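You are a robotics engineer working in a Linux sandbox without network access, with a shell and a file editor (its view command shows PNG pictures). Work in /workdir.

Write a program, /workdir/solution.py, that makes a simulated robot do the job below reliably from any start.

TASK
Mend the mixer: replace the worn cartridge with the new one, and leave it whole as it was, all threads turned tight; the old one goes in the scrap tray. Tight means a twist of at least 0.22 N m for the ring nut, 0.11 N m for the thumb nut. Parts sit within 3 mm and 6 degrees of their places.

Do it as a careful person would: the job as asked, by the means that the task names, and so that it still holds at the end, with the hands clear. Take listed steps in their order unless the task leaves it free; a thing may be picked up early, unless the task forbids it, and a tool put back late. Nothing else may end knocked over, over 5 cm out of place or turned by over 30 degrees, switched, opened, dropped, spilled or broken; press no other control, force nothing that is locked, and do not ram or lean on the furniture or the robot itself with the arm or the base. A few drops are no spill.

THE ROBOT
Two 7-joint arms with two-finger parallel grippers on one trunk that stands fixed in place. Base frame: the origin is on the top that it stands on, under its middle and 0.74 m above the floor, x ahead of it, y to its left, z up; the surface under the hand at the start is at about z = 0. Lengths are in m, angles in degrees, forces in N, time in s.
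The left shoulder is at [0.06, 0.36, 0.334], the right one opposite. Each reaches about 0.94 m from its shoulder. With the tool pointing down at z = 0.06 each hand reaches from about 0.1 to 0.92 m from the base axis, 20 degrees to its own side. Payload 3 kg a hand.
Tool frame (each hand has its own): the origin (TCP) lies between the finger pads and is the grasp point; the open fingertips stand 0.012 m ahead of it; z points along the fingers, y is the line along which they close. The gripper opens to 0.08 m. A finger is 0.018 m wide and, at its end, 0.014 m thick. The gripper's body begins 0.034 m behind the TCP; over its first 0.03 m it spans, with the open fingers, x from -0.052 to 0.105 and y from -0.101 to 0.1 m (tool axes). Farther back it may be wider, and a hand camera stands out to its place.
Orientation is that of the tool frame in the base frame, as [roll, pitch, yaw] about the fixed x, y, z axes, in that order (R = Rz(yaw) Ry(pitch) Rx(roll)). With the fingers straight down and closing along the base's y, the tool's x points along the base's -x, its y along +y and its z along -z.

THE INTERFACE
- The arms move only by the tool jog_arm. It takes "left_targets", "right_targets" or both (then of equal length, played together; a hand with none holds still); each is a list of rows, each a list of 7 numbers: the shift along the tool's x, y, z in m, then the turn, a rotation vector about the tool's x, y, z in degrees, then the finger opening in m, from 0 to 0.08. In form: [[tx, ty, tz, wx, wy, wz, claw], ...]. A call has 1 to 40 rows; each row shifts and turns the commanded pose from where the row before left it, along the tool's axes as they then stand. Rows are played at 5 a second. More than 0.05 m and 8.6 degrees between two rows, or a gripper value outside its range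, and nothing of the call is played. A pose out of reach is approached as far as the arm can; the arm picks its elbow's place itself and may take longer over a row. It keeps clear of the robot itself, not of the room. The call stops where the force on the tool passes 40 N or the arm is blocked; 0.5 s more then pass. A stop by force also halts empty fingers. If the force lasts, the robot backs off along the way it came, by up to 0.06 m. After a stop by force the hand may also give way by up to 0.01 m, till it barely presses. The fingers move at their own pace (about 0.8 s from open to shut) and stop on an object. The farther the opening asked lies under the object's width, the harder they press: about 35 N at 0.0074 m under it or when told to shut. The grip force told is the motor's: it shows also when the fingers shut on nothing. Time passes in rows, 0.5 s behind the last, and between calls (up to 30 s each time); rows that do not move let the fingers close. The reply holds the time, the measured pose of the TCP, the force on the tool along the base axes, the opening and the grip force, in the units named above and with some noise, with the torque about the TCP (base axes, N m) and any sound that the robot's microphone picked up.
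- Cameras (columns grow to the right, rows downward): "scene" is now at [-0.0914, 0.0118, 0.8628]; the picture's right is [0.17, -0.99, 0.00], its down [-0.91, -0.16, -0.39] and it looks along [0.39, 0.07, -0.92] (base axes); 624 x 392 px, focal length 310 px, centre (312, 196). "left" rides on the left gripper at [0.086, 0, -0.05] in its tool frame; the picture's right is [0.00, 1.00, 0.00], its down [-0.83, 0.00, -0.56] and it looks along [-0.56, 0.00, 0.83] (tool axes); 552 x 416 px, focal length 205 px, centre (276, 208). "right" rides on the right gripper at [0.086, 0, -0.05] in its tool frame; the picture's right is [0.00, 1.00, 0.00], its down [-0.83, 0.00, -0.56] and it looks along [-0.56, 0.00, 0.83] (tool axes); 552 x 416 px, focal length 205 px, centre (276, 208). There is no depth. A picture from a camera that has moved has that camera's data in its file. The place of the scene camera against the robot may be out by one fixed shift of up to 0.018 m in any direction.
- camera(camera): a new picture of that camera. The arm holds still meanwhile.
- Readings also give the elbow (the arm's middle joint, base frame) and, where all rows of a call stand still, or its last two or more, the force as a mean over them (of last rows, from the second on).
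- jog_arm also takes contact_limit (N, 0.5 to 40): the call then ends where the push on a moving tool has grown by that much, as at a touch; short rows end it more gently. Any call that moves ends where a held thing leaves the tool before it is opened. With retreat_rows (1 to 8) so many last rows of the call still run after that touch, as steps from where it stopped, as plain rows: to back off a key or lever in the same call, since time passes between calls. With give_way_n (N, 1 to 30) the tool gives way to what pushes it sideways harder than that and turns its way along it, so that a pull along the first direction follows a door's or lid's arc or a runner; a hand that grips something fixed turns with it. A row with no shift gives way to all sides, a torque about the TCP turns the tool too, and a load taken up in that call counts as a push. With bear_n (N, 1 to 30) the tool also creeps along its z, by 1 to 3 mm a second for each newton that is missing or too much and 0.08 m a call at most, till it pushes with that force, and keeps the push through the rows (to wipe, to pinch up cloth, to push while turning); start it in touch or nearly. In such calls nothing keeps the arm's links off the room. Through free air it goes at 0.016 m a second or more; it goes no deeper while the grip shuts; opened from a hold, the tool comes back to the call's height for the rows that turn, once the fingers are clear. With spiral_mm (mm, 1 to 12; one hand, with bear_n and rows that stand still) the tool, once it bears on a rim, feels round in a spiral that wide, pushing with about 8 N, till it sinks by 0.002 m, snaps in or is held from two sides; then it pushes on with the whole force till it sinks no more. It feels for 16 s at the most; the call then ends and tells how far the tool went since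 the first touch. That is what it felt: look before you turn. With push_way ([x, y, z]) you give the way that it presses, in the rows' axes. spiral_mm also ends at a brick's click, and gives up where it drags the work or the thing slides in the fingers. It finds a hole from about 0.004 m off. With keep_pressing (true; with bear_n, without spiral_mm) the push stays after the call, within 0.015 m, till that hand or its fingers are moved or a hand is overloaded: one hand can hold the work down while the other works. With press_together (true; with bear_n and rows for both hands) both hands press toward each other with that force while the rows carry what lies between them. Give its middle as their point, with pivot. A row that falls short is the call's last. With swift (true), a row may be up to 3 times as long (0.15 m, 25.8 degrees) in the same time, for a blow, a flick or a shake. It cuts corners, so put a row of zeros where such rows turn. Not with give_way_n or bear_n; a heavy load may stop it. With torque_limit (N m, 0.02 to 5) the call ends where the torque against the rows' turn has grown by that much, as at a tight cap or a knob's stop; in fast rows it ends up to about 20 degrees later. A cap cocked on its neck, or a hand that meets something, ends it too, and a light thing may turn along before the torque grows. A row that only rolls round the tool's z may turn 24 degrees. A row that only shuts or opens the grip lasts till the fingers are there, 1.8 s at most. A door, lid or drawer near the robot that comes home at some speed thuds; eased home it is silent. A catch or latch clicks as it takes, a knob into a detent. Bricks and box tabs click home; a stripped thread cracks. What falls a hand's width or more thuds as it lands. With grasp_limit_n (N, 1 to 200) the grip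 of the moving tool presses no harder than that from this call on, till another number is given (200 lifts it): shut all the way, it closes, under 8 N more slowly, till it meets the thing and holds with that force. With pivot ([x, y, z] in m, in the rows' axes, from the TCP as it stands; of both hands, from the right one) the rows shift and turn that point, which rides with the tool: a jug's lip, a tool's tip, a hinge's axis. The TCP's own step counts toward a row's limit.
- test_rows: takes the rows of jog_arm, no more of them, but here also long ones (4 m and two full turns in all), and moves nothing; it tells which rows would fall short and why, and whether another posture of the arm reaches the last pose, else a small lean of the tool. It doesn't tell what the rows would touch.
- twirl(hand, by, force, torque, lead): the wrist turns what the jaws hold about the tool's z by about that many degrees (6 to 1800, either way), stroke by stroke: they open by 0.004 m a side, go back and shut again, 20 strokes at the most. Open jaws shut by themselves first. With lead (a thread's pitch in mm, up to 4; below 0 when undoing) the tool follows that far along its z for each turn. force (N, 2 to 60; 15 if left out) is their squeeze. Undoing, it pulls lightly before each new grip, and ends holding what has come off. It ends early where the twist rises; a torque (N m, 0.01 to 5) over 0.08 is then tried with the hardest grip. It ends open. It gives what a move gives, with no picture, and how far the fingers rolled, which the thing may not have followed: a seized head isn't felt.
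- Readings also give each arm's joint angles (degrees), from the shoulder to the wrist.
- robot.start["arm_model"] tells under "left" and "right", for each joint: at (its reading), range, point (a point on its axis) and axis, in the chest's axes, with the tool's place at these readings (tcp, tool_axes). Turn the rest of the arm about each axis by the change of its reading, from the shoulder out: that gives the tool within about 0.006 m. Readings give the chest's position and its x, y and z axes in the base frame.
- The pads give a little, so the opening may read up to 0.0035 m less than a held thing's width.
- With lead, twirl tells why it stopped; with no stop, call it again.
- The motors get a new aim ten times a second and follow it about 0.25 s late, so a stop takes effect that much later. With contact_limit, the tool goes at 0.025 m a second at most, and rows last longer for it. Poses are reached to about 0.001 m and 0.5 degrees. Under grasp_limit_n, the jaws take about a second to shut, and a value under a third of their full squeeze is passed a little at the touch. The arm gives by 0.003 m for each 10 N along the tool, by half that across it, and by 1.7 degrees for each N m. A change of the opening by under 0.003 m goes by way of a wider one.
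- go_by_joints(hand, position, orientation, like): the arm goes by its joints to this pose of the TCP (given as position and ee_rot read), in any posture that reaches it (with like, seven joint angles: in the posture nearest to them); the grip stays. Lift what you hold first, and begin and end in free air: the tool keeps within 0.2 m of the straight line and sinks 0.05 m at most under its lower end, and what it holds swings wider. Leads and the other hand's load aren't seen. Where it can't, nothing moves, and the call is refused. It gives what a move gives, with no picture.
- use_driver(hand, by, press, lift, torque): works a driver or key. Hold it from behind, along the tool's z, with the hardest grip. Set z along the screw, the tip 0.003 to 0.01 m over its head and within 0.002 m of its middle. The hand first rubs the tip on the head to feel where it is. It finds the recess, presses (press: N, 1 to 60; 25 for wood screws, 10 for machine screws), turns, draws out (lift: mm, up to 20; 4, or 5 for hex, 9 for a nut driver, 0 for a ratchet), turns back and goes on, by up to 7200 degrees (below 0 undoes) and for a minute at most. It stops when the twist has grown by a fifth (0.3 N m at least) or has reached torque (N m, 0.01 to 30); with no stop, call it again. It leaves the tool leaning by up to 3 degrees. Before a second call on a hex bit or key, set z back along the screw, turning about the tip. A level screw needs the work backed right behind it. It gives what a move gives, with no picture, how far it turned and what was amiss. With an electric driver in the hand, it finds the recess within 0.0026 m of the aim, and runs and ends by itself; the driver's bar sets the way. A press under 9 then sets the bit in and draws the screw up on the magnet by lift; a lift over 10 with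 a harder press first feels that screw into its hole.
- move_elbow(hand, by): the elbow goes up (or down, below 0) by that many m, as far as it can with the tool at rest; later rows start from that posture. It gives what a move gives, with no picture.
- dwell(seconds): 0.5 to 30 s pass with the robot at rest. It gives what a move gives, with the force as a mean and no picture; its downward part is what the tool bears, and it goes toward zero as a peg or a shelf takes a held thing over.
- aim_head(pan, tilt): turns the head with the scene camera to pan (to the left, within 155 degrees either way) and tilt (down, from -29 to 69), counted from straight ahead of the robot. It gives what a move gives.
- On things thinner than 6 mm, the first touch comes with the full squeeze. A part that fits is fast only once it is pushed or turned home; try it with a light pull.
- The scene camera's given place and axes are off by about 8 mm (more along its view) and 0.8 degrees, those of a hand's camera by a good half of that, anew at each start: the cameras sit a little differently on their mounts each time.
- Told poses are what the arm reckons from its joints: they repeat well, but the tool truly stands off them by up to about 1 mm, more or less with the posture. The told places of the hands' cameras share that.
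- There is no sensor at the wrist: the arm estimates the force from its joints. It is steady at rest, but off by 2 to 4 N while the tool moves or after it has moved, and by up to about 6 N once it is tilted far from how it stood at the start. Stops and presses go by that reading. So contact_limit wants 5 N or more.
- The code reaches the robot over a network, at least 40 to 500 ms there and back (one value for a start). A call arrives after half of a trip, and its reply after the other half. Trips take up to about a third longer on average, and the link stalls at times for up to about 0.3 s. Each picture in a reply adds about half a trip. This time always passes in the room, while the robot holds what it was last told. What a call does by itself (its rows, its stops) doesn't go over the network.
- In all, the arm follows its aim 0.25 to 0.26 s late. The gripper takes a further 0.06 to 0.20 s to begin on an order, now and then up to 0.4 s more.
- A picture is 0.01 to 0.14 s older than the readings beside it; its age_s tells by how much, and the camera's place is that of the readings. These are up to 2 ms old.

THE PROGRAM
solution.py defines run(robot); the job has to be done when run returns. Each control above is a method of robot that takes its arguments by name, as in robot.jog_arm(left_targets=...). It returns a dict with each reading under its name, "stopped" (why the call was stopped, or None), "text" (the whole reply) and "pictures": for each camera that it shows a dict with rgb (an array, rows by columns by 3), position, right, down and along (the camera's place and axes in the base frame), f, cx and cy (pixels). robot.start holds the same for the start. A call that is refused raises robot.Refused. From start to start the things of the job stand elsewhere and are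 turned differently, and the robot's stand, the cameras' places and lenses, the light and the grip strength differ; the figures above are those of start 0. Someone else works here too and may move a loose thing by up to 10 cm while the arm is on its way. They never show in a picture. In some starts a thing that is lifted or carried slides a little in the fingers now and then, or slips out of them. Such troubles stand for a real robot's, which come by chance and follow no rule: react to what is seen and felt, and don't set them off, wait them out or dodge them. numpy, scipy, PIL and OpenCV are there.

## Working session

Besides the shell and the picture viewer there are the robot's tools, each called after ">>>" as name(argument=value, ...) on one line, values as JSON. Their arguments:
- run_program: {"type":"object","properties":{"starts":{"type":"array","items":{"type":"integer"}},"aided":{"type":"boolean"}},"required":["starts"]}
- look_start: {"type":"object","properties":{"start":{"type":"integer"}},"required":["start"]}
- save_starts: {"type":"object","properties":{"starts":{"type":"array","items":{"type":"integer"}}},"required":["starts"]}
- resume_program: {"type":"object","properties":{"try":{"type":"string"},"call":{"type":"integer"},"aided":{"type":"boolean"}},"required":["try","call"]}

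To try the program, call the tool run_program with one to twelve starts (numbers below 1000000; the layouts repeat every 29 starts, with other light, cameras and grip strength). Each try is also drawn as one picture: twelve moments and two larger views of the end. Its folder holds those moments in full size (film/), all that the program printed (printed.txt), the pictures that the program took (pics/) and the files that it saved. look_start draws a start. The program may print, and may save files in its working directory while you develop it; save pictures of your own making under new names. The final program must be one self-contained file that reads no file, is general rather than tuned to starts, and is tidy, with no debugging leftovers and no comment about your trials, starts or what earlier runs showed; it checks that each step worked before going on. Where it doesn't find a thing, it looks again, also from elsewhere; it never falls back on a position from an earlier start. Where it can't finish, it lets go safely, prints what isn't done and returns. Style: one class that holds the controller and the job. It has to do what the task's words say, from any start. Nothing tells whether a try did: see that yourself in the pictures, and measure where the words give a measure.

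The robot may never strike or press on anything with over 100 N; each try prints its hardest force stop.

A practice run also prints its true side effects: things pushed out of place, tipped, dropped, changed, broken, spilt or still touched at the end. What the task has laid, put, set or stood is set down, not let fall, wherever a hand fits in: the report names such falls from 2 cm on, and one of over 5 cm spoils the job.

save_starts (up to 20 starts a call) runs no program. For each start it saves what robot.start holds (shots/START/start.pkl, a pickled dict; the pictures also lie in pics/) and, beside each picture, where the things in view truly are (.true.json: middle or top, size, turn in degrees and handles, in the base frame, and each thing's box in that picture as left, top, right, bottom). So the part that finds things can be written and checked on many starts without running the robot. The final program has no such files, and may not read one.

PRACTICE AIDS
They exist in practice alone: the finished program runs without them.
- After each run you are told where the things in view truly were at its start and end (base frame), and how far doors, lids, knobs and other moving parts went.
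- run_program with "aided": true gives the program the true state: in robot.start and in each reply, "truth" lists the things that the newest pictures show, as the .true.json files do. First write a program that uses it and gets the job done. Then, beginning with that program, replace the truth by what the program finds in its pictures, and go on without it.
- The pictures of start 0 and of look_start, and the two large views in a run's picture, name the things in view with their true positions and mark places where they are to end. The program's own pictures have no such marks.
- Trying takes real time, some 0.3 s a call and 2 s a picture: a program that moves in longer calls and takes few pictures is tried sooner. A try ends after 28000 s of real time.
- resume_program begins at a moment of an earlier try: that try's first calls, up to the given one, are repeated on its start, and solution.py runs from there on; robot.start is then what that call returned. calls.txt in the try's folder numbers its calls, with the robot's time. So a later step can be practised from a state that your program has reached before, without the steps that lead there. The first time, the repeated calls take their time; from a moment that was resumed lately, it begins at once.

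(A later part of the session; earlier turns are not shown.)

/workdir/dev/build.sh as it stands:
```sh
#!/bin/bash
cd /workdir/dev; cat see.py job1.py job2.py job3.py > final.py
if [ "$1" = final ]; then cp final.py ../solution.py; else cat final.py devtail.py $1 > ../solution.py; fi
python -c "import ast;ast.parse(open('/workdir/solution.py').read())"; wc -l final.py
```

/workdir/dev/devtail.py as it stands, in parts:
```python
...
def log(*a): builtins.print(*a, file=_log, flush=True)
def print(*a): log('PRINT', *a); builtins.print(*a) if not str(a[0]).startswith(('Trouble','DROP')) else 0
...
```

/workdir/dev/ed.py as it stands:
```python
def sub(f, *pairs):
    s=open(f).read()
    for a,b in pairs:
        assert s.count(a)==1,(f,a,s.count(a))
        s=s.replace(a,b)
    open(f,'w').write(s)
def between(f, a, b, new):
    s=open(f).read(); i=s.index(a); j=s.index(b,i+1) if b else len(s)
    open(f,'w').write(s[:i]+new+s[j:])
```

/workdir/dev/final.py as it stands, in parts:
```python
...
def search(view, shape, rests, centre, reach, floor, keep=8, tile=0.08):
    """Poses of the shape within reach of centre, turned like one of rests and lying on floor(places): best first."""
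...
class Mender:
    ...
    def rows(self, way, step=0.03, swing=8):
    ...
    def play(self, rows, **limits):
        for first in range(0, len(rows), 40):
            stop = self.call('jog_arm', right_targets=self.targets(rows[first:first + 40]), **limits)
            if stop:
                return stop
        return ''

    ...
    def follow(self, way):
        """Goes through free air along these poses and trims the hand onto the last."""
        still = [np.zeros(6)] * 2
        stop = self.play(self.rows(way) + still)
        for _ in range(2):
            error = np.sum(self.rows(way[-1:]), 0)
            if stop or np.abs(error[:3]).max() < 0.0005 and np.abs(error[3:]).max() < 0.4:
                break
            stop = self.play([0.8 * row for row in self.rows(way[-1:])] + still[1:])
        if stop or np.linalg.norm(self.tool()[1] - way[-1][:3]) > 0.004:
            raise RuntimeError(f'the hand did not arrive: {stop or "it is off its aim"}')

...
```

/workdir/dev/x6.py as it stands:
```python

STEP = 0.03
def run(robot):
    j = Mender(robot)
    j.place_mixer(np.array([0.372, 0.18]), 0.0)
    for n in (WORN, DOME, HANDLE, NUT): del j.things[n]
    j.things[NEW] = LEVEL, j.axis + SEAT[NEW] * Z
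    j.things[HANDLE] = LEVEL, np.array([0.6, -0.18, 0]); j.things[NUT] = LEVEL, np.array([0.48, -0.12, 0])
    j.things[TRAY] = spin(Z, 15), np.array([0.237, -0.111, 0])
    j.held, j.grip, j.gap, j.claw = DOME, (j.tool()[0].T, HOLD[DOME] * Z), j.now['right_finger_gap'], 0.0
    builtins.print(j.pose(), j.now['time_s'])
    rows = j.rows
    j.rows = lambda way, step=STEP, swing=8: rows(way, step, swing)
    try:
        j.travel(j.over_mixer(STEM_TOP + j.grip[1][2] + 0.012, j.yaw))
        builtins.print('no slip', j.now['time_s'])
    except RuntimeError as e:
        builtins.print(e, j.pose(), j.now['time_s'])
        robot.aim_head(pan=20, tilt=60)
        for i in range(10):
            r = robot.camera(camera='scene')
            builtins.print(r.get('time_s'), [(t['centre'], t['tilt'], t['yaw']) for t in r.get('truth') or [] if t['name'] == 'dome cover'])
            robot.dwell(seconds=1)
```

>>> resume_program(try="065_start126", call=300, aided=true)

```text
start 126: the program ran to its end; ended at 768 s after 24 calls; force stops 0; side effects: none; picture: runs/066_start126/film.png
truly, at the start (base frame, m): new cartridge middle [0.364, -0.004, 0.04], turned -109.0 degrees; dome cover middle [0.372, 0.18, 0.123], turned -90.0 degrees; mixer handle middle [0.339, 0.18, 0.156], turned -90.0 degrees; thumb nut middle [0.372, 0.18, 0.174], turned -90.0 degrees; scrap top [0.237, -0.111, 0.004], turned -75.0 degrees; leaflet middle [0.597, 0.243, 0.133], turned -92.0 degrees
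truly, at the end (base frame, m): new cartridge middle [0.372, 0.18, 0.133], turned -106.0 degrees; ring nut middle [0.372, 0.18, 0.119], turned -27.0 degrees; dome cover middle [0.456, 0.024, 0.018], turned -54.0 degrees; mixer handle middle [0.567, -0.18, 0.013], turned -91.0 degrees; thumb nut middle [0.48, -0.12, 0.009], turned -52.0 degrees; worn cartridge middle [0.248, -0.09, 0.044], turned -89.0 degrees; scrap top [0.237, -0.111, 0.004], turned -75.0 degrees; leaflet middle [0.597, 0.243, 0.133], turned -92.0 degrees; scrap tray middle [0.237, -0.111, 0.014], turned -75.0 degrees
[ 0.5399 -0.3274  0.0763 -0.     -0.    ] 742.3
the dome cover slipped out of the fingers [ 0.417   0.047   0.1787 -0.1    -0.    ] 749.6
None [([0.456, 0.024, 0.018], 0, -54.0)]
None [([0.456, 0.024, 0.018], 0, -54.0)]
None [([0.456, 0.024, 0.018], 0, -54.0)]
None [([0.456, 0.024, 0.018], 0, -54.0)]
None [([0.456, 0.024, 0.018], 0, -54.0)]
None [([0.456, 0.024, 0.018], 0, -54.0)]
None [([0.456, 0.024, 0.018], 0, -54.0)]
None [([0.456, 0.024, 0.018], 0, -54.0)]
None [([0.456, 0.024, 0.018], 0, -54.0)]
None [([0.456, 0.024, 0.018], 0, -54.0)]
```

```bash
cd /workdir/dev; python - <<'E'
from ed import sub
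sub('x6.py',('STEP = 0.03','STEP = 0.0145'),('range(10)','range(2)'))
E
./build.sh x6.py
```

```text
1308 final.py
```

>>> resume_program(try="065_start126", call=300, aided=true)

```text
start 126: the program ran to its end; ended at 759 s after 8 calls; force stops 0; side effects: none; picture: runs/067_start126/film.png
truly, at the start (base frame, m): new cartridge middle [0.364, -0.004, 0.04], turned -109.0 degrees; dome cover middle [0.372, 0.18, 0.123], turned -90.0 degrees; mixer handle middle [0.339, 0.18, 0.156], turned -90.0 degrees; thumb nut middle [0.372, 0.18, 0.174], turned -90.0 degrees; scrap top [0.237, -0.111, 0.004], turned -75.0 degrees; leaflet middle [0.597, 0.243, 0.133], turned -92.0 degrees
truly, at the end (base frame, m): new cartridge middle [0.372, 0.18, 0.133], turned -106.0 degrees; ring nut middle [0.372, 0.18, 0.119], turned -27.0 degrees; dome cover middle [0.425, 0.098, 0.024], turned 103.0 degrees; mixer handle middle [0.567, -0.18, 0.013], turned -91.0 degrees; thumb nut middle [0.48, -0.12, 0.009], turned -52.0 degrees; worn cartridge middle [0.248, -0.09, 0.044], turned -89.0 degrees; scrap top [0.237, -0.111, 0.004], turned -75.0 degrees; leaflet middle [0.597, 0.243, 0.133], turned -92.0 degrees; scrap tray middle [0.237, -0.111, 0.014], turned -75.0 degrees
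[ 0.5399 -0.3274  0.0763 -0.     -0.    ] 742.3
the dome cover slipped out of the fingers [ 0.4088  0.0729  0.1776 -0.1     0.    ] 753.8
None [([0.425, 0.098, 0.024], 149, 103.0)]
None [([0.425, 0.098, 0.024], 149, 103.0)]
```

```bash
cd /workdir/runs; grep -h -B3 -i "passed\|too much force\|force on the tool" 04[2-9]_*/log.txt 05[0-9]_*/log.txt | grep -i -B3 "passed\|too much\|force on the tool" | cut -c1-230 | head -60; ls -d 0[4-6]* | tr '\n' ' '
```

```text
    = locate -> None ERR [-1.   0.4 -0. ] tilt 0/0 cpu 0.2
  pick handle False t=753.3
    = grips handle False -> [128: [5: [ 0.5547  0.0796  0.0145 -6.3728  0.    ] 0.0645] [5: [  0.5547   0.0796   0.0145 173.6272   0.    ] 0.0645]]  cpu 0.2
    > jog_arm {} t=757.5 [ 0.5534  0.08    0.0712 -6.5     0.    ] F=[-1.2, 0.2, -0.7] gap=0.0646    stopped in row 9 (right hand): the force on the tool passed its limit at 40 N (the readings are from after the stop)
PRINT Trouble: the hand did not arrive: stopped in row 9 (right hand): the force on the tool passed its limit at 40 N (the readings are from after the stop); the commanded pose is now the measured one.
040_start0 040_start12 040_start15 040_start3 040_start5 040_start8 041_start1 041_start2 041_start4 041_start6 041_start7 041_start9 042_start41 042_start42 042_start43 042_start44 042_start45 042_start46 042_start47 042_start48 042_start49 042_start50 042_start51 042_start52 043_start42 043_start53 043_start54 043_start55 043_start56 043_start57 044_start42 044_start53 044_start57 044_start58 044_start59 044_start60 045_start100 045_start101 045_start102 045_start103 045_start104 045_start105 045_start106 045_start107 045_start108 045_start109 045_start110 045_start111 046_start106 046_start111 047_start111 048_start106 049_start111 050_start111 051_start111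 052_start111 053_start111 054_start111 055_start111 056_start111 057_start61 057_start62 057_start63 057_start64 058_start112 058_start113 058_start114 058_start115 058_start116 058_start117 058_start118 058_start119 058_start120 058_start121 058_start122 058_start123 059_start122 060_start122 061_start122 062_start122 063_start122 064_start122 065_start124 065_start125 065_start126 065_start127 065_start128 065_start129 065_start130 065_start131 065_start132 065_start133 065_start134 065_start135 066_start126 067_start126 
```

```bash
cd /workdir/runs; python - <<'E'
for s in (131,129,128):
    L=[l.split() for l in open(f'065_start{s}/calls.txt')]
    t=0;out=[]
    for n,tt,_,k in L:
        out.append((n+':' if k in('camera','twirl') else '')+{'jog_arm':'','camera':'C','test_rows':'t','twirl':'TW','go_by_joints':'G','dwell':'D'}[k]+('%.1f'%(float(tt)-t) if k in('jog_arm','twirl') else '')); t=float(tt)
    print(s,' '.join(out[45:]));print()
E
```

```text
131 0.9 1.0 48:TW22.3 1.2 1.6 0.9 t 4.9 54:C 3.5 3.2 0.7 1.2 0.9 1.2 0.9 1.0 63:C 1.3 t 8.5 1.7 1.0 1.4 1.3 1.2 0.9 1.6 1.6 1.5 t 6.6 0.9 79:C 3.5 2.7 0.7 1.2 0.9 1.2 86:C 1.1 t 6.4 0.9 0.9 1.6 0.9 1.0 1.3 1.2 0.9 1.0 1.6 1.6 2.1 t 5.0 104:C 4.0 2.5 0.8 1.1 1.0 1.1 1.0 0.9 113:C 1.1 t 4.8 0.9 1.0 1.5 1.0 0.9 1.4 1.1 124:TW67.6 1.2 1.2 0.9 1.0 129:TW22.7 1.2 1.6 1.9 t 6.1 1.0 136:C 5.0 2.6 0.7 1.2 0.9 1.2 143:C t 3.5 1.0 0.9 148:C 1.4 t 6.2 0.9 1.3 1.4 1.1 1.0 1.1 1.6 1.3 t 4.7 1.0 163:C 3.6 2.8 0.8 0.9 1.0 1.1 1.0 0.9 172:C t 4.7 1.0 0.9 177:C 0.9 t 2.4 181:C 0.9 1.2 0.9 5.1 1.2 1.0 1.1 1.0 t 4.8 0.9 193:C 3.7 1.1 1.6 t 1.9 1.0 0.9 201:C t 4.8 0.9 1.0 206:C 1.4 t 2.3 0.9 211:C 0.9 1.1 4.2 1.1 1.7 0.9 t 6.2 220:C 6.0 1.0 0.7 224:TW64.4 1.2 3.8 0.9 1.0 1.6 10.6 0.9 3.0 0.9 1.7 8.5 1.2 3.3 1.0 0.9 1.2 4.0 0.9 1.8 0.9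 1.0 1.6 4.7 1.1 1.8 0.9 1.6 1.0 1.1 t 4.4 0.9 257:C t 3.7 1.0 1.0 262:C 1.1 t 2.4 0.9 267:C 0.9 1.1 1.0 0.9 4.4 1.1 1.0 1.6 1.0 t 5.0 0.9 1.0 281:C 6.7 1.2 1.3 1.2 0.9 1.4 2.1 1.1 1.2 0.9 1.0 t 1.9 1.0 0.9 297:C t 5.1 1.0 0.9 302:C 1.3 t 2.6 0.9 0.9 308:C 0.9 1.2 4.3 1.2 1.6 1.0 t 6.8 0.9 1.0 319:C 1.4 3.9 1.1 1.4 1.1 1.0 1.0 1.3 2.2 1.1 1.2 0.9 1.0 t 1.7 335:C t 3.4 338:C 1.2 t 2.5 342:C 0.9 1.1 4.4 1.1 1.2 0.9 t 4.8 0.9 352:C 2.1 354:TW61.5 1.0 3.8 1.6 8.6 0.9 3.4 1.1 11.3 1.0 2.9 1.0 0.9 1.2 4.8 1.1 1.8 1.1 1.0 1.2 1.3 1.7 0.9 1.2 t 4.3 1.0 381:C t 1.5 1.0 385:C t 3.5 1.0 1.0 390:C t 1.4 0.9 1.0 395:C 0.9 t 4.1 1.0

129 1.3 1.3 48:TW22.7 1.2 1.9 1.3 t 6.5 1.3 1.2 56:C 4.0 3.3 1.1 1.6 1.4 1.5 63:C 1.6 t 8.4 1.3 1.3 1.7 1.3 1.3 1.8 1.5 1.3 1.3 2.1 1.9 1.7 t 7.5 1.3 82:C 4.0 3.0 1.1 1.5 1.3 1.6 1.3 90:C 1.4 t 7.1 1.3 1.2 1.9 1.3 1.8 1.5 1.9 1.9 2.5 t 5.4 105:C 4.1 3.2 1.0 1.3 1.3 1.5 1.2 113:C 1.7 t 5.1 1.3 1.4 1.9 1.4 1.3 1.8 1.5 1.3 1.4 126:TW64.9 1.7 1.5 1.3 1.3 131:TW22.8 1.1 1.9 2.3 t 6.4 1.3 138:C 4.1 3.1 1.1 1.4 1.3 1.5 1.3 1.3 147:C t 4.0 1.3 151:C 1.8 t 7.1 1.2 1.3 1.8 1.3 1.3 1.8 1.5 1.4 2.0 1.7 t 4.4 1.3 1.4 169:C 4.1 3.1 1.1 1.5 1.4 1.5 1.3 1.4 178:C t 3.8 181:C 1.5 t 3.0 1.3 186:C 1.3 1.6 1.3 5.6 1.4 1.3 1.4 1.3 t 4.2 1.3 198:C 4.4 1.4 1.9 t 2.2 1.4 205:C t 5.2 1.3 209:C 1.8 t 2.7 213:C 1.4 1.5 4.6 1.6 1.9 1.4 t 6.5 1.2 1.3 224:C 6.4 1.6 1.2 228:TW61.0 1.5 5.7 1.3 2.0 9.7 2.2 3.6 1.4 2.0 8.8 1.4 3.3 2.0 9.0 1.2 3.4 2.0 8.9 1.4 3.7 2.2 4.0 1.3 1.7 1.3 1.2 2.0 3.1 1.3 1.7 1.5 1.3 1.3 t 5.4 264:C t 4.2 1.3 268:C 1.6 t 2.8 272:C 1.3 1.5 4.7 1.6 1.3 2.0 1.4 t 5.1 1.2 1.3 284:C 7.2 1.6 1.9 1.5 1.3 1.6 2.4 1.4 1.6 1.3 1.3 t 2.3 1.3 299:C t 5.9 1.3 303:C 1.8 t 2.9 307:C 1.4 1.5 4.8 1.6 2.0 1.3 t 8.0 1.4 317:C 1.9 1.3 4.2 1.6 2.0 1.5 1.3 1.3 1.5 2.5 1.5 1.5 1.3 1.3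 t 2.1 1.4 1.3 336:C t 4.9 1.3 340:C 1.8 t 2.9 344:C 1.4 1.5 1.3 4.7 1.6 1.3 1.5 1.3 t 6.3 1.4 1.4 357:C 2.8 359:TW68.0 1.3 4.1 1.3 1.3 1.2 9.7 1.3 3.7 1.3 1.2 1.5 9.0 1.6 3.3 1.3 1.3 1.5 4.4 1.6 2.0 1.5 1.3 1.5 1.7 1.6 1.3 1.5 t 4.9 1.4 390:C t 1.8 393:C t 3.6 1.3 1.3 398:C t 2.0 401:C 1.4 t 4.1 1.4 1.2

128 1.2 1.2 48:TW71.3 1.2 1.5 1.2 1.2 53:TW23.0 1.8 1.9 1.2 t 7.0 1.2 1.3 61:C 3.9 3.3 1.1 1.4 1.2 1.4 1.3 1.2 70:C 1.5 t 8.8 1.2 1.3 1.6 1.2 1.2 1.8 1.4 2.0 1.8 1.6 t 7.8 1.2 87:C 3.8 3.2 1.0 1.3 1.2 1.4 94:C 1.5 t 7.2 1.2 1.9 1.6 1.4 1.2 2.0 1.8 2.4 t 5.0 1.3 109:C 3.9 3.1 1.0 1.3 1.2 1.5 1.2 117:C 1.5 t 4.4 1.2 1.2 1.9 1.2 1.6 1.4 1.2 128:TW65.6 1.5 1.4 131:TW22.4 1.0 1.8 2.3 t 6.7 1.2 1.2 139:C 4.5 2.6 1.0 1.4 1.2 1.4 146:C t 4.3 1.1 1.2 151:C 1.8 t 6.4 1.2 1.2 1.7 1.5 1.5 1.4 1.8 1.6 t 5.2 1.2 166:C 4.0 3.0 1.0 1.4 1.3 1.4 173:C t 3.4 1.2 1.2 178:C 1.8 t 2.5 182:C 1.3 1.4 5.4 1.5 1.2 1.2 1.3 t 4.4 192:C 4.1 1.3 1.9 t 2.3 1.2 1.2 200:C t 5.0 1.3 1.2 205:C 1.8 t 2.7 1.2 210:C 1.4 1.4 4.7 1.4 1.9 1.3 t 6.2 1.3 1.2 221:C 6.5 1.4 1.0 225:TW69.2 1.5 2.4 1.3 1.9 8.9 1.4 3.3 1.9 8.8 1.3 3.6 2.0 8.8 1.3 3.6 1.4 8.9 1.3 3.3 1.8 3.2 1.5 1.7 1.9 4.0 1.5 1.9 2.0 2.4 1.5 t 5.1 258:C t 3.4 1.2 1.2 263:C 1.4 t 2.6 267:C 1.3 1.4 4.4 1.5 1.3 1.2 2.1 1.2 t 4.6 1.2 279:C 6.9 1.4 1.6 1.4 1.3 1.5 2.1 1.4 1.4 1.3 t 2.2 1.3 1.3 294:C t 5.9 1.2 298:C 1.6 t 2.8 1.3 1.2 304:C 1.2 1.4 4.6 1.4 1.9 1.3 t 7.4 1.2 1.2 315:C 1.7 1.2 4.3 1.4 1.6 1.4 1.2 1.2 1.4 2.4 1.4 1.4 1.3 1.3 t 2.1 1.2 1.2 334:C t 5.4 1.2 1.2 339:C 1.5 t 2.8 1.2 1.2 345:C 1.4 t 2.9 349:C t 3.9 352:C t 3.0 355:C 2.2 t 4.0 359:C 1.2 1.5 4.6 1.4 1.5 1.2 t 6.8 1.2 1.2 370:C 2.5 372:TW60.5 1.2 4.0 1.4 8.8 1.3 3.2 1.4 10.5 1.5 2.8 1.3 3.8 1.3 2.0 1.5 3.7 1.2 t 4.3 392:C t 1.8 395:C t 3.8 1.2 1.2 400:C t 1.6 1.3 404:C 1.3 t 4.1 1.3 1.2
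```

```bash
cd /workdir/dev; python - <<'E'
from ed import sub
sub('job2.py',('''        """Goes through free air along these poses and trims the hand onto the last."""
        still = [np.zeros(6)] * 2
        stop = self.play(self.rows(way) + still)
''','''        """Goes through free air along these poses, slowly with a load, and trims the hand onto the last."""
        still = [np.zeros(6)] * 2
        stop = self.play(self.rows(way, 0.015 if self.held else 0.03) + still)
'''))
E
./build.sh
```

```text
1308 final.py
Traceback (most recent call last):
  File "<stdin>", line 2, in <module>
  File "/workdir/dev/ed.py", line 4, in sub
    assert s.count(a)==1,(f,a,s.count(a))
           ^^^^^^^^^^^^^
AssertionError: ('job2.py', '        """Goes through free air along these poses and trims the hand onto the last."""\n        still = [np.zeros(6)] * 2\n        stop = self.play(self.rows(way) + still)\n', 0)
```

>>> run_program(starts=[126,128,129,124,127,133], aided=true)

```text
start 126: the program ran to its end; ended at 949 s after 393 calls; force stops 0; side effects: none; picture: runs/068_start126/film.png
truly, at the start (base frame, m): new cartridge middle [0.364, -0.004, 0.04], turned -109.0 degrees; dome cover middle [0.372, 0.18, 0.123], turned -90.0 degrees; mixer handle middle [0.339, 0.18, 0.156], turned -90.0 degrees; thumb nut middle [0.372, 0.18, 0.174], turned -90.0 degrees; scrap top [0.237, -0.111, 0.004], turned -75.0 degrees; leaflet middle [0.597, 0.243, 0.133], turned -92.0 degrees
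truly, at the end (base frame, m): dome cover middle [0.372, 0.18, 0.123], turned -90.0 degrees; mixer handle middle [0.339, 0.18, 0.156], turned -90.0 degrees; thumb nut middle [0.372, 0.18, 0.174], turned -76.0 degrees; worn cartridge middle [0.251, -0.089, 0.044], turned -90.0 degrees; scrap top [0.237, -0.111, 0.004], turned -75.0 degrees; leaflet middle [0.597, 0.243, 0.133], turned -92.0 degrees
The mixer is mended.
t 949.1 pictures 44 lowest elbow (0.493, 0.001, -0.0812) cpu 37

start 128: the program ran to its end; ended at 1143 s after 442 calls; force stops 0; side effects: none; picture: runs/068_start128/film.png
truly, at the start (base frame, m): new cartridge middle [0.354, -0.01, 0.04], turned 168.0 degrees; dome cover middle [0.372, 0.18, 0.123], turned -90.0 degrees; mixer handle middle [0.339, 0.18, 0.156], turned -90.0 degrees; thumb nut middle [0.372, 0.18, 0.174], turned -90.0 degrees; scrap top [0.26, -0.154, 0.004], turned -106.0 degrees; leaflet middle [0.614, 0.088, 0.133], turned -99.0 degrees
truly, at the end (base frame, m): new cartridge middle [0.372, 0.18, 0.133], turned 167.0 degrees; dome cover middle [0.372, 0.18, 0.123], turned -90.0 degrees; mixer handle middle [0.339, 0.18, 0.156], turned -91.0 degrees; thumb nut middle [0.372, 0.18, 0.174], turned -64.0 degrees; worn cartridge middle [0.294, -0.146, 0.044], turned -89.0 degrees; scrap top [0.26, -0.154, 0.004], turned -106.0 degrees; leaflet middle [0.614, 0.088, 0.133], turned -99.0 degrees
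The mixer is mended.
t 1142.6 pictures 51 lowest elbow (0.4937, -0.0038, -0.0828) cpu 57

start 129: the program ran to its end; ended at 1093 s after 401 calls; force stops 0; side effects: none; picture: runs/068_start129/film.png
truly, at the start (base frame, m): new cartridge middle [0.197, 0.091, 0.04], turned -84.0 degrees; dome cover middle [0.322, 0.23, 0.123], turned -90.0 degrees; mixer handle middle [0.289, 0.23, 0.156], turned -90.0 degrees; thumb nut middle [0.322, 0.23, 0.174], turned -90.0 degrees; scrap top [0.352, -0.011, 0.004], turned 167.0 degrees; leaflet middle [0.562, 0.349, 0.133], turned -93.0 degrees; scrap tray middle [0.352, -0.011, 0.014], turned 167.0 degrees
truly, at the end (base frame, m): new cartridge middle [0.322, 0.23, 0.133], turned -114.0 degrees; dome cover middle [0.322, 0.23, 0.123], turned -90.0 degrees; mixer handle middle [0.289, 0.23, 0.156], turned -90.0 degrees; thumb nut middle [0.322, 0.23, 0.174], turned -36.0 degrees; worn cartridge middle [0.354, -0.01, 0.044], turned -90.0 degrees; scrap top [0.352, -0.011, 0.004], turned 167.0 degrees; leaflet middle [0.562, 0.349, 0.133], turned -93.0 degrees; scrap tray middle [0.352, -0.011, 0.014], turned 167.0 degrees
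The mixer is mended.
t 1093.0 pictures 44 lowest elbow (0.479, 0.1469, -0.081) cpu 35

start 124: the program ran to its end; ended at 965 s after 418 calls; force stops 0; side effects: none; picture: runs/068_start124/film.png
truly, at the start (base frame, m): new cartridge middle [0.474, 0.044, 0.04], turned 83.0 degrees; dome cover middle [0.372, 0.08, 0.123], turned -90.0 degrees; mixer handle middle [0.339, 0.08, 0.156], turned -90.0 degrees; thumb nut middle [0.372, 0.08, 0.174], turned -90.0 degrees; scrap top [0.176, -0.147, 0.004], turned -83.0 degrees; leaflet middle [0.641, 0.091, 0.133], turned -96.0 degrees
truly, at the end (base frame, m): new cartridge middle [0.372, 0.08, 0.133], turned 51.0 degrees; dome cover middle [0.372, 0.08, 0.123], turned -90.0 degrees; mixer handle middle [0.339, 0.08, 0.156], turned -90.0 degrees; thumb nut middle [0.372, 0.08, 0.174], turned 94.0 degrees; worn cartridge middle [0.204, -0.132, 0.044], turned -29.0 degrees; scrap top [0.176, -0.147, 0.004], turned -83.0 degrees; leaflet middle [0.641, 0.091, 0.133], turned -96.0 degrees; scrap tray middle [0.176, -0.147, 0.014], turned -83.0 degrees
The mixer is mended.
t 965.0 pictures 48 lowest elbow (0.519, 0.119, -0.0969) cpu 39

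start 127: the program ran to its end; ended at 972 s after 393 calls; force stops 0; side effects: none; picture: runs/068_start127/film.png
truly, at the start (base frame, m): new cartridge middle [0.334, -0.001, 0.04], turned 127.0 degrees; dome cover middle [0.322, 0.18, 0.123], turned -90.0 degrees; mixer handle middle [0.289, 0.18, 0.156], turned -90.0 degrees; thumb nut middle [0.322, 0.18, 0.174], turned -90.0 degrees; scrap top [0.303, -0.16, 0.004], turned -59.0 degrees; leaflet middle [0.573, 0.154, 0.133], turned -100.0 degrees
truly, at the end (base frame, m): dome cover middle [0.322, 0.18, 0.123], turned -96.0 degrees; mixer handle middle [0.289, 0.18, 0.156], turned -90.0 degrees; thumb nut middle [0.322, 0.18, 0.174], turned -85.0 degrees; worn cartridge middle [0.321, -0.151, 0.044], turned -90.0 degrees; scrap top [0.303, -0.16, 0.004], turned -59.0 degrees; leaflet middle [0.573, 0.154, 0.133], turned -100.0 degrees
The mixer is mended.
t 972.0 pictures 44 lowest elbow (0.4922, 0.2419, -0.1401) cpu 38

start 133: the program ran to its end; ended at 992 s after 408 calls; force stops 0; side effects: none; picture: runs/068_start133/film.png
truly, at the start (base frame, m): new cartridge middle [0.222, -0.006, 0.04], turned 119.0 degrees; dome cover middle [0.372, 0.18, 0.123], turned -90.0 degrees; mixer handle middle [0.339, 0.18, 0.156], turned -90.0 degrees; thumb nut middle [0.372, 0.18, 0.174], turned -90.0 degrees; scrap top [0.427, -0.19, 0.004], turned -113.0 degrees; leaflet middle [0.621, 0.31, 0.133], turned -77.0 degrees; scrap tray middle [0.427, -0.19, 0.014], turned -113.0 degrees
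truly, at the end (base frame, m): dome cover middle [0.372, 0.18, 0.123], turned -89.0 degrees; mixer handle middle [0.339, 0.179, 0.156], turned -89.0 degrees; thumb nut middle [0.372, 0.18, 0.174], turned -51.0 degrees; worn cartridge middle [0.428, -0.19, 0.044], turned -90.0 degrees; scrap top [0.427, -0.19, 0.004], turned -113.0 degrees; leaflet middle [0.621, 0.31, 0.133], turned -77.0 degrees
The mixer is mended.
t 992.1 pictures 44 lowest elbow (0.4908, 0.2358, -0.1341) cpu 36
```

```bash
cd /workdir/runs; python - <<'E'
import glob,re,numpy as np,os
rows=[]
for f in sorted(glob.glob('068_*/log.txt')+glob.glob('057_*/log.txt')):
    ctx=''
    for l in open(f):
        s=l.strip()
        if re.match(r'(take_off|put_on|press_home|tighten|set_down|pick|seated|locate) ',s): ctx=s[:28]
        m=re.search(r'F=\[(.*?)\]',l)
        if m:
            F=np.array(eval(m.group(1))); rows.append((np.linalg.norm(F),os.path.dirname(f),ctx,s[:200]))
rows.sort(key=lambda r:-r[0])
for r in rows[:25]: print('%.0f'%r[0],*r[1:])
E
grep -h "PRINT" 068_*/log.txt; grep -h "twirl" 068_start129/log.txt | cut -c1-330
```

```text
10 068_start127 put_on dome cover t=711.9 > jog_arm {} t=729.2 [0.3216 0.1806 0.1398 0.0009 0.1   ] F=[-2.7, -7.1, 6.4] gap=0.0462  TRUE rel [  0.4  -0.6 -16.8] tilt 0 yaw -96.0 snap
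6 068_start128 tighten ring nut t=597.6 > jog_arm {'torque_limit': 0.36} t=707.4 [ 0.3716  0.1799  0.1394 24.9     0.    ] F=[3.4, 5.1, -0.2] gap=0.0396
6 057_start63 put_on dome cover t=814.0 > jog_arm {'contact_limit': 7} t=829.9 [0.3717 0.18   0.1407 0.     0.    ] F=[-4.9, -1.4, 2.7] gap=0.0466  TRUE rel [  0.3   0.  -17.7] tilt 0 yaw -90.0 snap stopped in row 28 (right hand): TOUCH
6 068_start128 set_down t=433.8 > jog_arm {'contact_limit': 5} t=450.1 [  0.4198  -0.2398   0.03   179.8     -0.1   ] F=[0.0, 0.6, 5.6] gap=0.0398  TRUE rel [ -0.8  -0.2 -18. ] tilt 0 yaw -91.0  stopped in row 10 (right hand): TOUCH
5 068_start127 tighten thumb nut t=833.1 > jog_arm {'torque_limit': 0.22} t=925.6 [ 0.3219  0.1808  0.1795 29.0995  0.1   ] F=[-0.4, -5.2, -0.5] gap=0.0241
5 068_start127 tighten ring nut t=553.2 > jog_arm {'torque_limit': 0.36} t=650.3 [ 0.3218  0.181   0.1403 29.      0.    ] F=[3.7, -3.3, -0.7] gap=0.0391
5 057_start64 tighten thumb nut t=1427.1 > jog_arm {'torque_limit': 0.22} t=1521.4 [ 0.3716  0.0796  0.1794 19.7     0.1   ] F=[-4.9, -0.9, 0.4] gap=0.0241
5 068_start129 pick thumb nut False t=905.2 > jog_arm {'contact_limit': 8} t=920.4 [ 0.5079 -0.1213  0.0153  0.2997  0.1   ] F=[-0.7, 1.1, 4.8] gap=0.0462
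5 068_start133 tighten ring nut t=538.1 > jog_arm {'torque_limit': 0.36} t=645.7 [ 0.3719  0.1797  0.14   24.8998  0.1   ] F=[-4.6, 0.6, 1.7] gap=0.0391
5 068_start129 put_on dome cover t=785.8 > jog_arm {'contact_limit': 7} t=801.6 [0.3213 0.2295 0.1409 0.0997 0.1   ] F=[-2.1, 3.5, 2.4] gap=0.0466  TRUE rel [  0.7   0.5 -17.9] tilt 0 yaw -90.0 snap stopped in row 29 (right hand): TOUCH
5 057_start64 tighten thumb nut t=1009.9 > jog_arm {'torque_limit': 0.22} t=1107.9 [ 0.3721  0.0799  0.179  19.7998  0.1   ] F=[-4.2, -2.1, 0.4] gap=0.0241
5 068_start129 tighten thumb nut t=939.8 > jog_arm {'torque_limit': 0.22} t=1049.0 [ 0.3219  0.2297  0.1799 31.4     0.    ] F=[2.2, 3.7, 1.8] gap=0.0237
5 057_start64 put_on handle t=1354.0 > jog_arm {'contact_limit': 7} t=1367.3 [0.3715 0.0798 0.1575 0.9009 0.5   ] F=[-1.7, -0.5, -4.3] gap=0.0428  TRUE rel [-33.5   0.2  -2.5] tilt 1 yaw -90.0 snap stopped in row 16 (right hand): TOUCH
4 068_start127 tighten thumb nut t=833.1 > jog_arm {'torque_limit': 0.22} t=910.1 [ 0.3219  0.1811  0.1797 29.2    -0.2   ] F=[3.9, -0.4, -1.9] gap=0.0238
4 057_start64 tighten thumb nut t=1009.9 > jog_arm {'torque_limit': 0.22} t=1091.5 [ 0.372   0.0798  0.1784 19.3997  0.1   ] F=[-3.8, -0.3, -2.1] gap=0.0241
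4 068_start128 set_down t=486.1 > jog_arm {'contact_limit': 5} t=500.6 [ 0.2949 -0.1462  0.0599  0.0993  0.2   ] F=[1.9, 0.5, 3.8] gap=0.0073  TRUE rel [  0.1   0.2 -15.9] tilt 0 yaw -89.0  stopped in row 12 (right hand): TOUCH
4 068_start129 set_down t=294.7 > jog_arm {'contact_limit': 8} t=306.5 [ 0.5403  0.0002  0.0485 -0.0007  0.2   ] F=[-1.9, 1.8, 3.3] gap=0.0466  TRUE rel [  0.7  -0.2 -17.5] tilt 0 yaw -90.0
4 057_start64 tighten ring nut t=618.8 > jog_arm {'torque_limit': 0.36} t=722.3 [ 0.3722  0.08    0.1396 19.7     0.    ] F=[-3.6, -1.6, -1.3] gap=0.0393
4 057_start61 tighten ring nut t=572.2 > jog_arm {'torque_limit': 0.36} t=652.4 [ 0.3223  0.1798  0.1402 29.3    -0.1   ] F=[4.1, -0.3, 0.0] gap=0.0393
4 068_start129 set_down t=244.1 > jog_arm {'contact_limit': 5} t=262.7 [ 0.5407 -0.2707  0.0149  0.1     0.    ] F=[-2.8, -0.2, 3.0] gap=0.0427  TRUE rel [-32.7  -0.3  -1.9] tilt 0 yaw -90.0  stopped in row 11 (right hand): TOUCH
4 068_start124 set_down t=444.4 > jog_arm {'contact_limit': 5} t=455.9 [ 0.2073 -0.1262  0.0598 60.2087  5.    ] F=[1.7, 0.5, 3.7] gap=0.007  TRUE rel [ -1.3  -1.8 -15.8] tilt 5 yaw -29.0  stopped in row 12 (right hand): TOUCH
4 068_start129 set_down t=428.6 > jog_arm {'contact_limit': 5} t=445.9 [  0.4197  -0.1801   0.0302 210.1      0.1   ] F=[-1.9, 0.1, 3.6] gap=0.0397  TRUE rel [  0.3   0.1 -18.2] tilt 0 yaw -67.0  stopped in row 10 (right hand): TOUC
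4 068_start127 tighten ring nut t=553.2 > jog_arm {'torque_limit': 0.36} t=634.2 [ 0.3224  0.1812  0.1401 29.4    -0.1   ] F=[2.1, -3.4, -0.3] gap=0.0391
4 068_start128 put_on ring nut t=581.7 > jog_arm {'contact_limit': 7} t=597.6 [ 0.3722  0.1801  0.1403 -0.1007  0.2   ] F=[2.7, 2.6, 1.3] gap=0.0398  TRUE rel [ -0.2  -0.1 -16.3] tilt 0 yaw -91.0  stopped in row 26 (right hand): TOUCH
4 057_start64 tighten ring nut t=618.8 > jog_arm {'torque_limit': 0.36} t=705.6 [ 0.3722  0.0798  0.1401 19.8993  0.2   ] F=[-3.3, -1.6, -1.4] gap=0.0393
PRINT Trouble: the thumb nut is no longer where it was.
PRINT The mixer is mended.
PRINT t 965.0 pictures 48 lowest elbow (0.519, 0.119, -0.0969) cpu 39
PRINT The mixer is mended.
PRINT t 949.1 pictures 44 lowest elbow (0.493, 0.001, -0.0812) cpu 37
PRINT The mixer is mended.
PRINT t 972.0 pictures 44 lowest elbow (0.4922, 0.2419, -0.1401) cpu 38
PRINT Trouble: something is in the way under the handle.
PRINT Trouble: the handle is no longer where it was.
PRINT The mixer is mended.
PRINT t 1142.6 pictures 51 lowest elbow (0.4937, -0.0038, -0.0828) cpu 57
PRINT The mixer is mended.
PRINT t 1093.0 pictures 44 lowest elbow (0.479, 0.1469, -0.081) cpu 35
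PRINT The mixer is mended.
PRINT t 992.1 pictures 44 lowest elbow (0.4908, 0.2358, -0.1341) cpu 36
    > twirl {'by': -840, 'force': 30, 'lead': -1.0} t=164.7 [  0.3214   0.2303   0.1821 119.5014  -0.1   ] F=[0.1, -0.5, 2.6] gap=0.0382 -840.0   
    > twirl {'by': -840, 'force': 30, 'lead': -1.0} t=189.7 [  0.3215   0.2298   0.1864 279.3998   0.1   ] F=[-1.1, 1.2, 0.6] gap=0.0242 -340.0   it has come off its thread and is still held
    > twirl {'by': -840, 'force': 30, 'lead': -1.5} t=397.2 [  0.3217   0.2299   0.1443 120.2007  -0.4   ] F=[-0.1, 1.3, 0.8] gap=0.0603 -840.0   
    > twirl {'by': -840, 'force': 30, 'lead': -1.5} t=423.2 [  0.3218   0.23     0.1463 290.501    0.2   ] F=[-1.8, 0.4, -0.3] gap=0.0398 -350.0   it has come off its thread and is still held
    > twirl {'by': 900, 'force': 25, 'torque': 0.36, 'lead': 1.5} t=656.8 [  0.3215   0.2298   0.1417 -50.3049  -0.4   ] F=[-0.4, 0.3, 1.5] gap=0.06 771.0   
    > twirl {'by': 900, 'force': 20, 'torque': 0.22, 'lead': 1.0} t=1006.7 [ 0.322   0.2298  0.1805 -0.3958  0.8   ] F=[-0.8, 2.1, 2.4] gap=0.0379 900.0   
```

```bash
cd /workdir/runs; grep -l "40 N" */log.txt | tr '\n' ' '; grep -h "passed its limit" */log.txt | grep -v PRINT | cut -c1-210 | tail -30
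```

```text
028_start9/log.txt 036_start16/log.txt 037_start14/log.txt 037_start17/log.txt 038_start29/log.txt 038_start33/log.txt 038_start35/log.txt 038_start38/log.txt 039_start8/log.txt 041_start2/log.txt 041_start6/log.txt 042_start42/log.txt [STOP] t=241.2 p=[0.6809, -0.4048, 0.0723] e=[0. 0. 0.] F=[-0.6, 0.2, -2.1] gap=0.0796 gf=0.2  [-4.0, 33.9, -0.3, 112.7, 2.2, 30.8, -52.6]  row 9: the force on the tool passed its limit at 42 N (the readings ar
stopped in row 9 (right hand): the force on the tool passed its limit at 42 N (the readings are from after the stop); the commanded pose is now the measured one
TROUBLE stopped in row 9 (right hand): the force on the tool passed its limit at 42 N (the readings are from after the stop); the commanded pose is now the measured one None
[STOP] t=163.7 p=[0.6683, -0.2652, 0.0742] e=[0. 0. 0.] F=[2.7, -1.6, -0.1] gap=0.0798 gf=0.1  [3.1, 33.1, 5.6, 113.8, -4.9, 31.3, -49.3]  row 10: the force on the tool passed its limit at 40 N (the readings ar
stopped in row 10 (right hand): the force on the tool passed its limit at 40 N (the readings are from after the stop); the commanded pose is now the measured one
TROUBLE stopped in row 10 (right hand): the force on the tool passed its limit at 40 N (the readings are from after the stop); the commanded pose is now the measured one None
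    > jog_arm {} t=192.7 [  0.5108  -0.3296   0.0122 180.2     -0.2   ] F=[-1.5, 0.0, 2.8] gap=0.0444    stopped in row 1 (right hand): the force on the tool passed its limit at 40 N (the readings are from afte
    > jog_arm {'contact_limit': 5} t=196.2 [ 0.179   0.0298  0.0123 89.7979 -0.4   ] F=[0.5, 1.5, -0.1] gap=0.0239  TRUE rel [ 0.   0.2 -3.3] tilt 0 yaw -178.0  stopped in row 8 (right hand): the force on the t
    > jog_arm {'contact_limit': 5} t=198.6 [  0.3598  -0.0001   0.0129 209.8     -0.1   ] F=[-1.5, -1.0, 1.1] gap=0.0243  TRUE rel [ 0.2 -0.9 -3.9] tilt 0 yaw -58.0  stopped in row 8 (right hand): the force on 
    > jog_arm {} t=343.1 [  0.3215   0.1315   0.1483 119.9      0.    ] F=[0.9, -0.4, -0.1] gap=0.0079    stopped in row 3 (right hand): the force on the tool passed its limit at 40 N (the readings are from aft
    > jog_arm {} t=645.6 [  0.3226   0.1788   0.1404 109.2005  -0.1   ] F=[1.1, 0.7, -0.8] gap=0.0382    stopped in row 1 (right hand): the force on the tool passed its limit at 40 N (the readings are from afte
    > jog_arm {'contact_limit': 5} t=191.4 [  0.42    -0.0898   0.0124 209.9      0.    ] F=[1.3, 1.2, 0.6] gap=0.0237  TRUE rel [ 0.  -0.2 -3.4] tilt 0 yaw -75.0  stopped in row 8 (right hand): the force on th
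    > jog_arm {'contact_limit': 5} t=197.3 [  0.271   -0.0298   0.0123 180.2     -0.1   ] F=[0.6, -2.5, 1.4] gap=0.024  TRUE rel [-1.  -0.2 -3.3] tilt 0 yaw -88.0  stopped in row 8 (right hand): the force on th
> jog_arm {} t=2543.2 [ 0.3728  0.0796  0.1813  0.     -0.    ] F=[-0.6, -0.5, -1.1] gap=0.0241  TRUE rel [-0.8  0.4 -4.3] tilt 0 yaw -59.0  stopped in row 17 (right hand): the force on the tool passed its limi
  > jog_arm {} t=905.7 [  0.3652   0.1704   0.1776 231.8154   1.1001] F=[-13.2, -16.8, 3.3] gap=0.0228  TRUE rel [ 6.8  9.6 -0.6] tilt 0 yaw 106.0  stopped in row 5 (right hand): the force on the tool passed it
  > jog_arm {} t=959.9 [  0.3696   0.1761   0.1801 233.1223   1.6002] F=[-0.7, -0.5, 1.7] gap=0.0238  TRUE rel [ 2.4  3.9 -3.1] tilt 0 yaw -21.0  stopped in row 5 (right hand): the force on the tool passed its 
    > jog_arm {'contact_limit': 5} t=188.1 [  0.4204  -0.0593   0.0128 209.9021   0.4   ] F=[-1.4, 1.2, 1.1] gap=0.0242  TRUE rel [-0.4 -0.7 -2.8] tilt 1 yaw -59.0  stopped in row 13 (right hand): the force on 
> jog_arm {} t=582.1 [0.3701 0.08   0.1869 0.201  0.3   ] F=[1.4, -2.5, -1.1] gap=0.0241  TRUE rel [ 1.9  0.  -9.9] tilt 0 yaw -59.0  stopped in row 20 (right hand): the force on the tool passed its limit at 40
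  > jog_arm {} t=584.0 [0.3705 0.0799 0.1863 0.2    0.3   ] F=[0.8, -1.9, -0.2] gap=0.0241  TRUE rel [ 1.5  0.1 -9.3] tilt 0 yaw -59.0  stopped in row 3 (right hand): the force on the tool passed its limit at 4
> jog_arm {} t=984.4 [0.3724 0.0808 0.2396 0.3    0.    ] F=[1.6, -0.6, -0.1] gap=0.0071  TRUE rel [  0.6   0.2 -14.6] tilt 1 yaw 92.0  stopped in row 24 (right hand): the force on the tool passed its limit at 
    > jog_arm {} t=757.5 [ 0.5534  0.08    0.0712 -6.5     0.    ] F=[-1.2, 0.2, -0.7] gap=0.0646    stopped in row 9 (right hand): the force on the tool passed its limit at 40 N (the readings are from after th
```

```bash
cd /workdir/dev; python - <<'E'
from ed import sub
sub('job1.py',('''        """Goes through free air along these poses and trims the hand onto the last."""
        still = [np.zeros(6)] * 2
        stop = self.play(self.rows(way) + still)
''','''        """Goes through free air along these poses, slowly with a load, and trims the hand onto the last."""
        still = [np.zeros(6)] * 2
        stop = self.play(self.rows(way, 0.015 if self.held else 0.03) + still)
'''))
E
./build.sh final && cp final.py bak/final_069.py && diff bak/final_065.py ../solution.py; awk 'length>120' final.py
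```

```text
1308 final.py
485c485
<         """Goes through free air along these poses and trims the hand onto the last."""
---
>         """Goes through free air along these poses, slowly with a load, and trims the hand onto the last."""
487c487
<         stop = self.play(self.rows(way) + still)
---
>         stop = self.play(self.rows(way, 0.015 if self.held else 0.03) + still)
```

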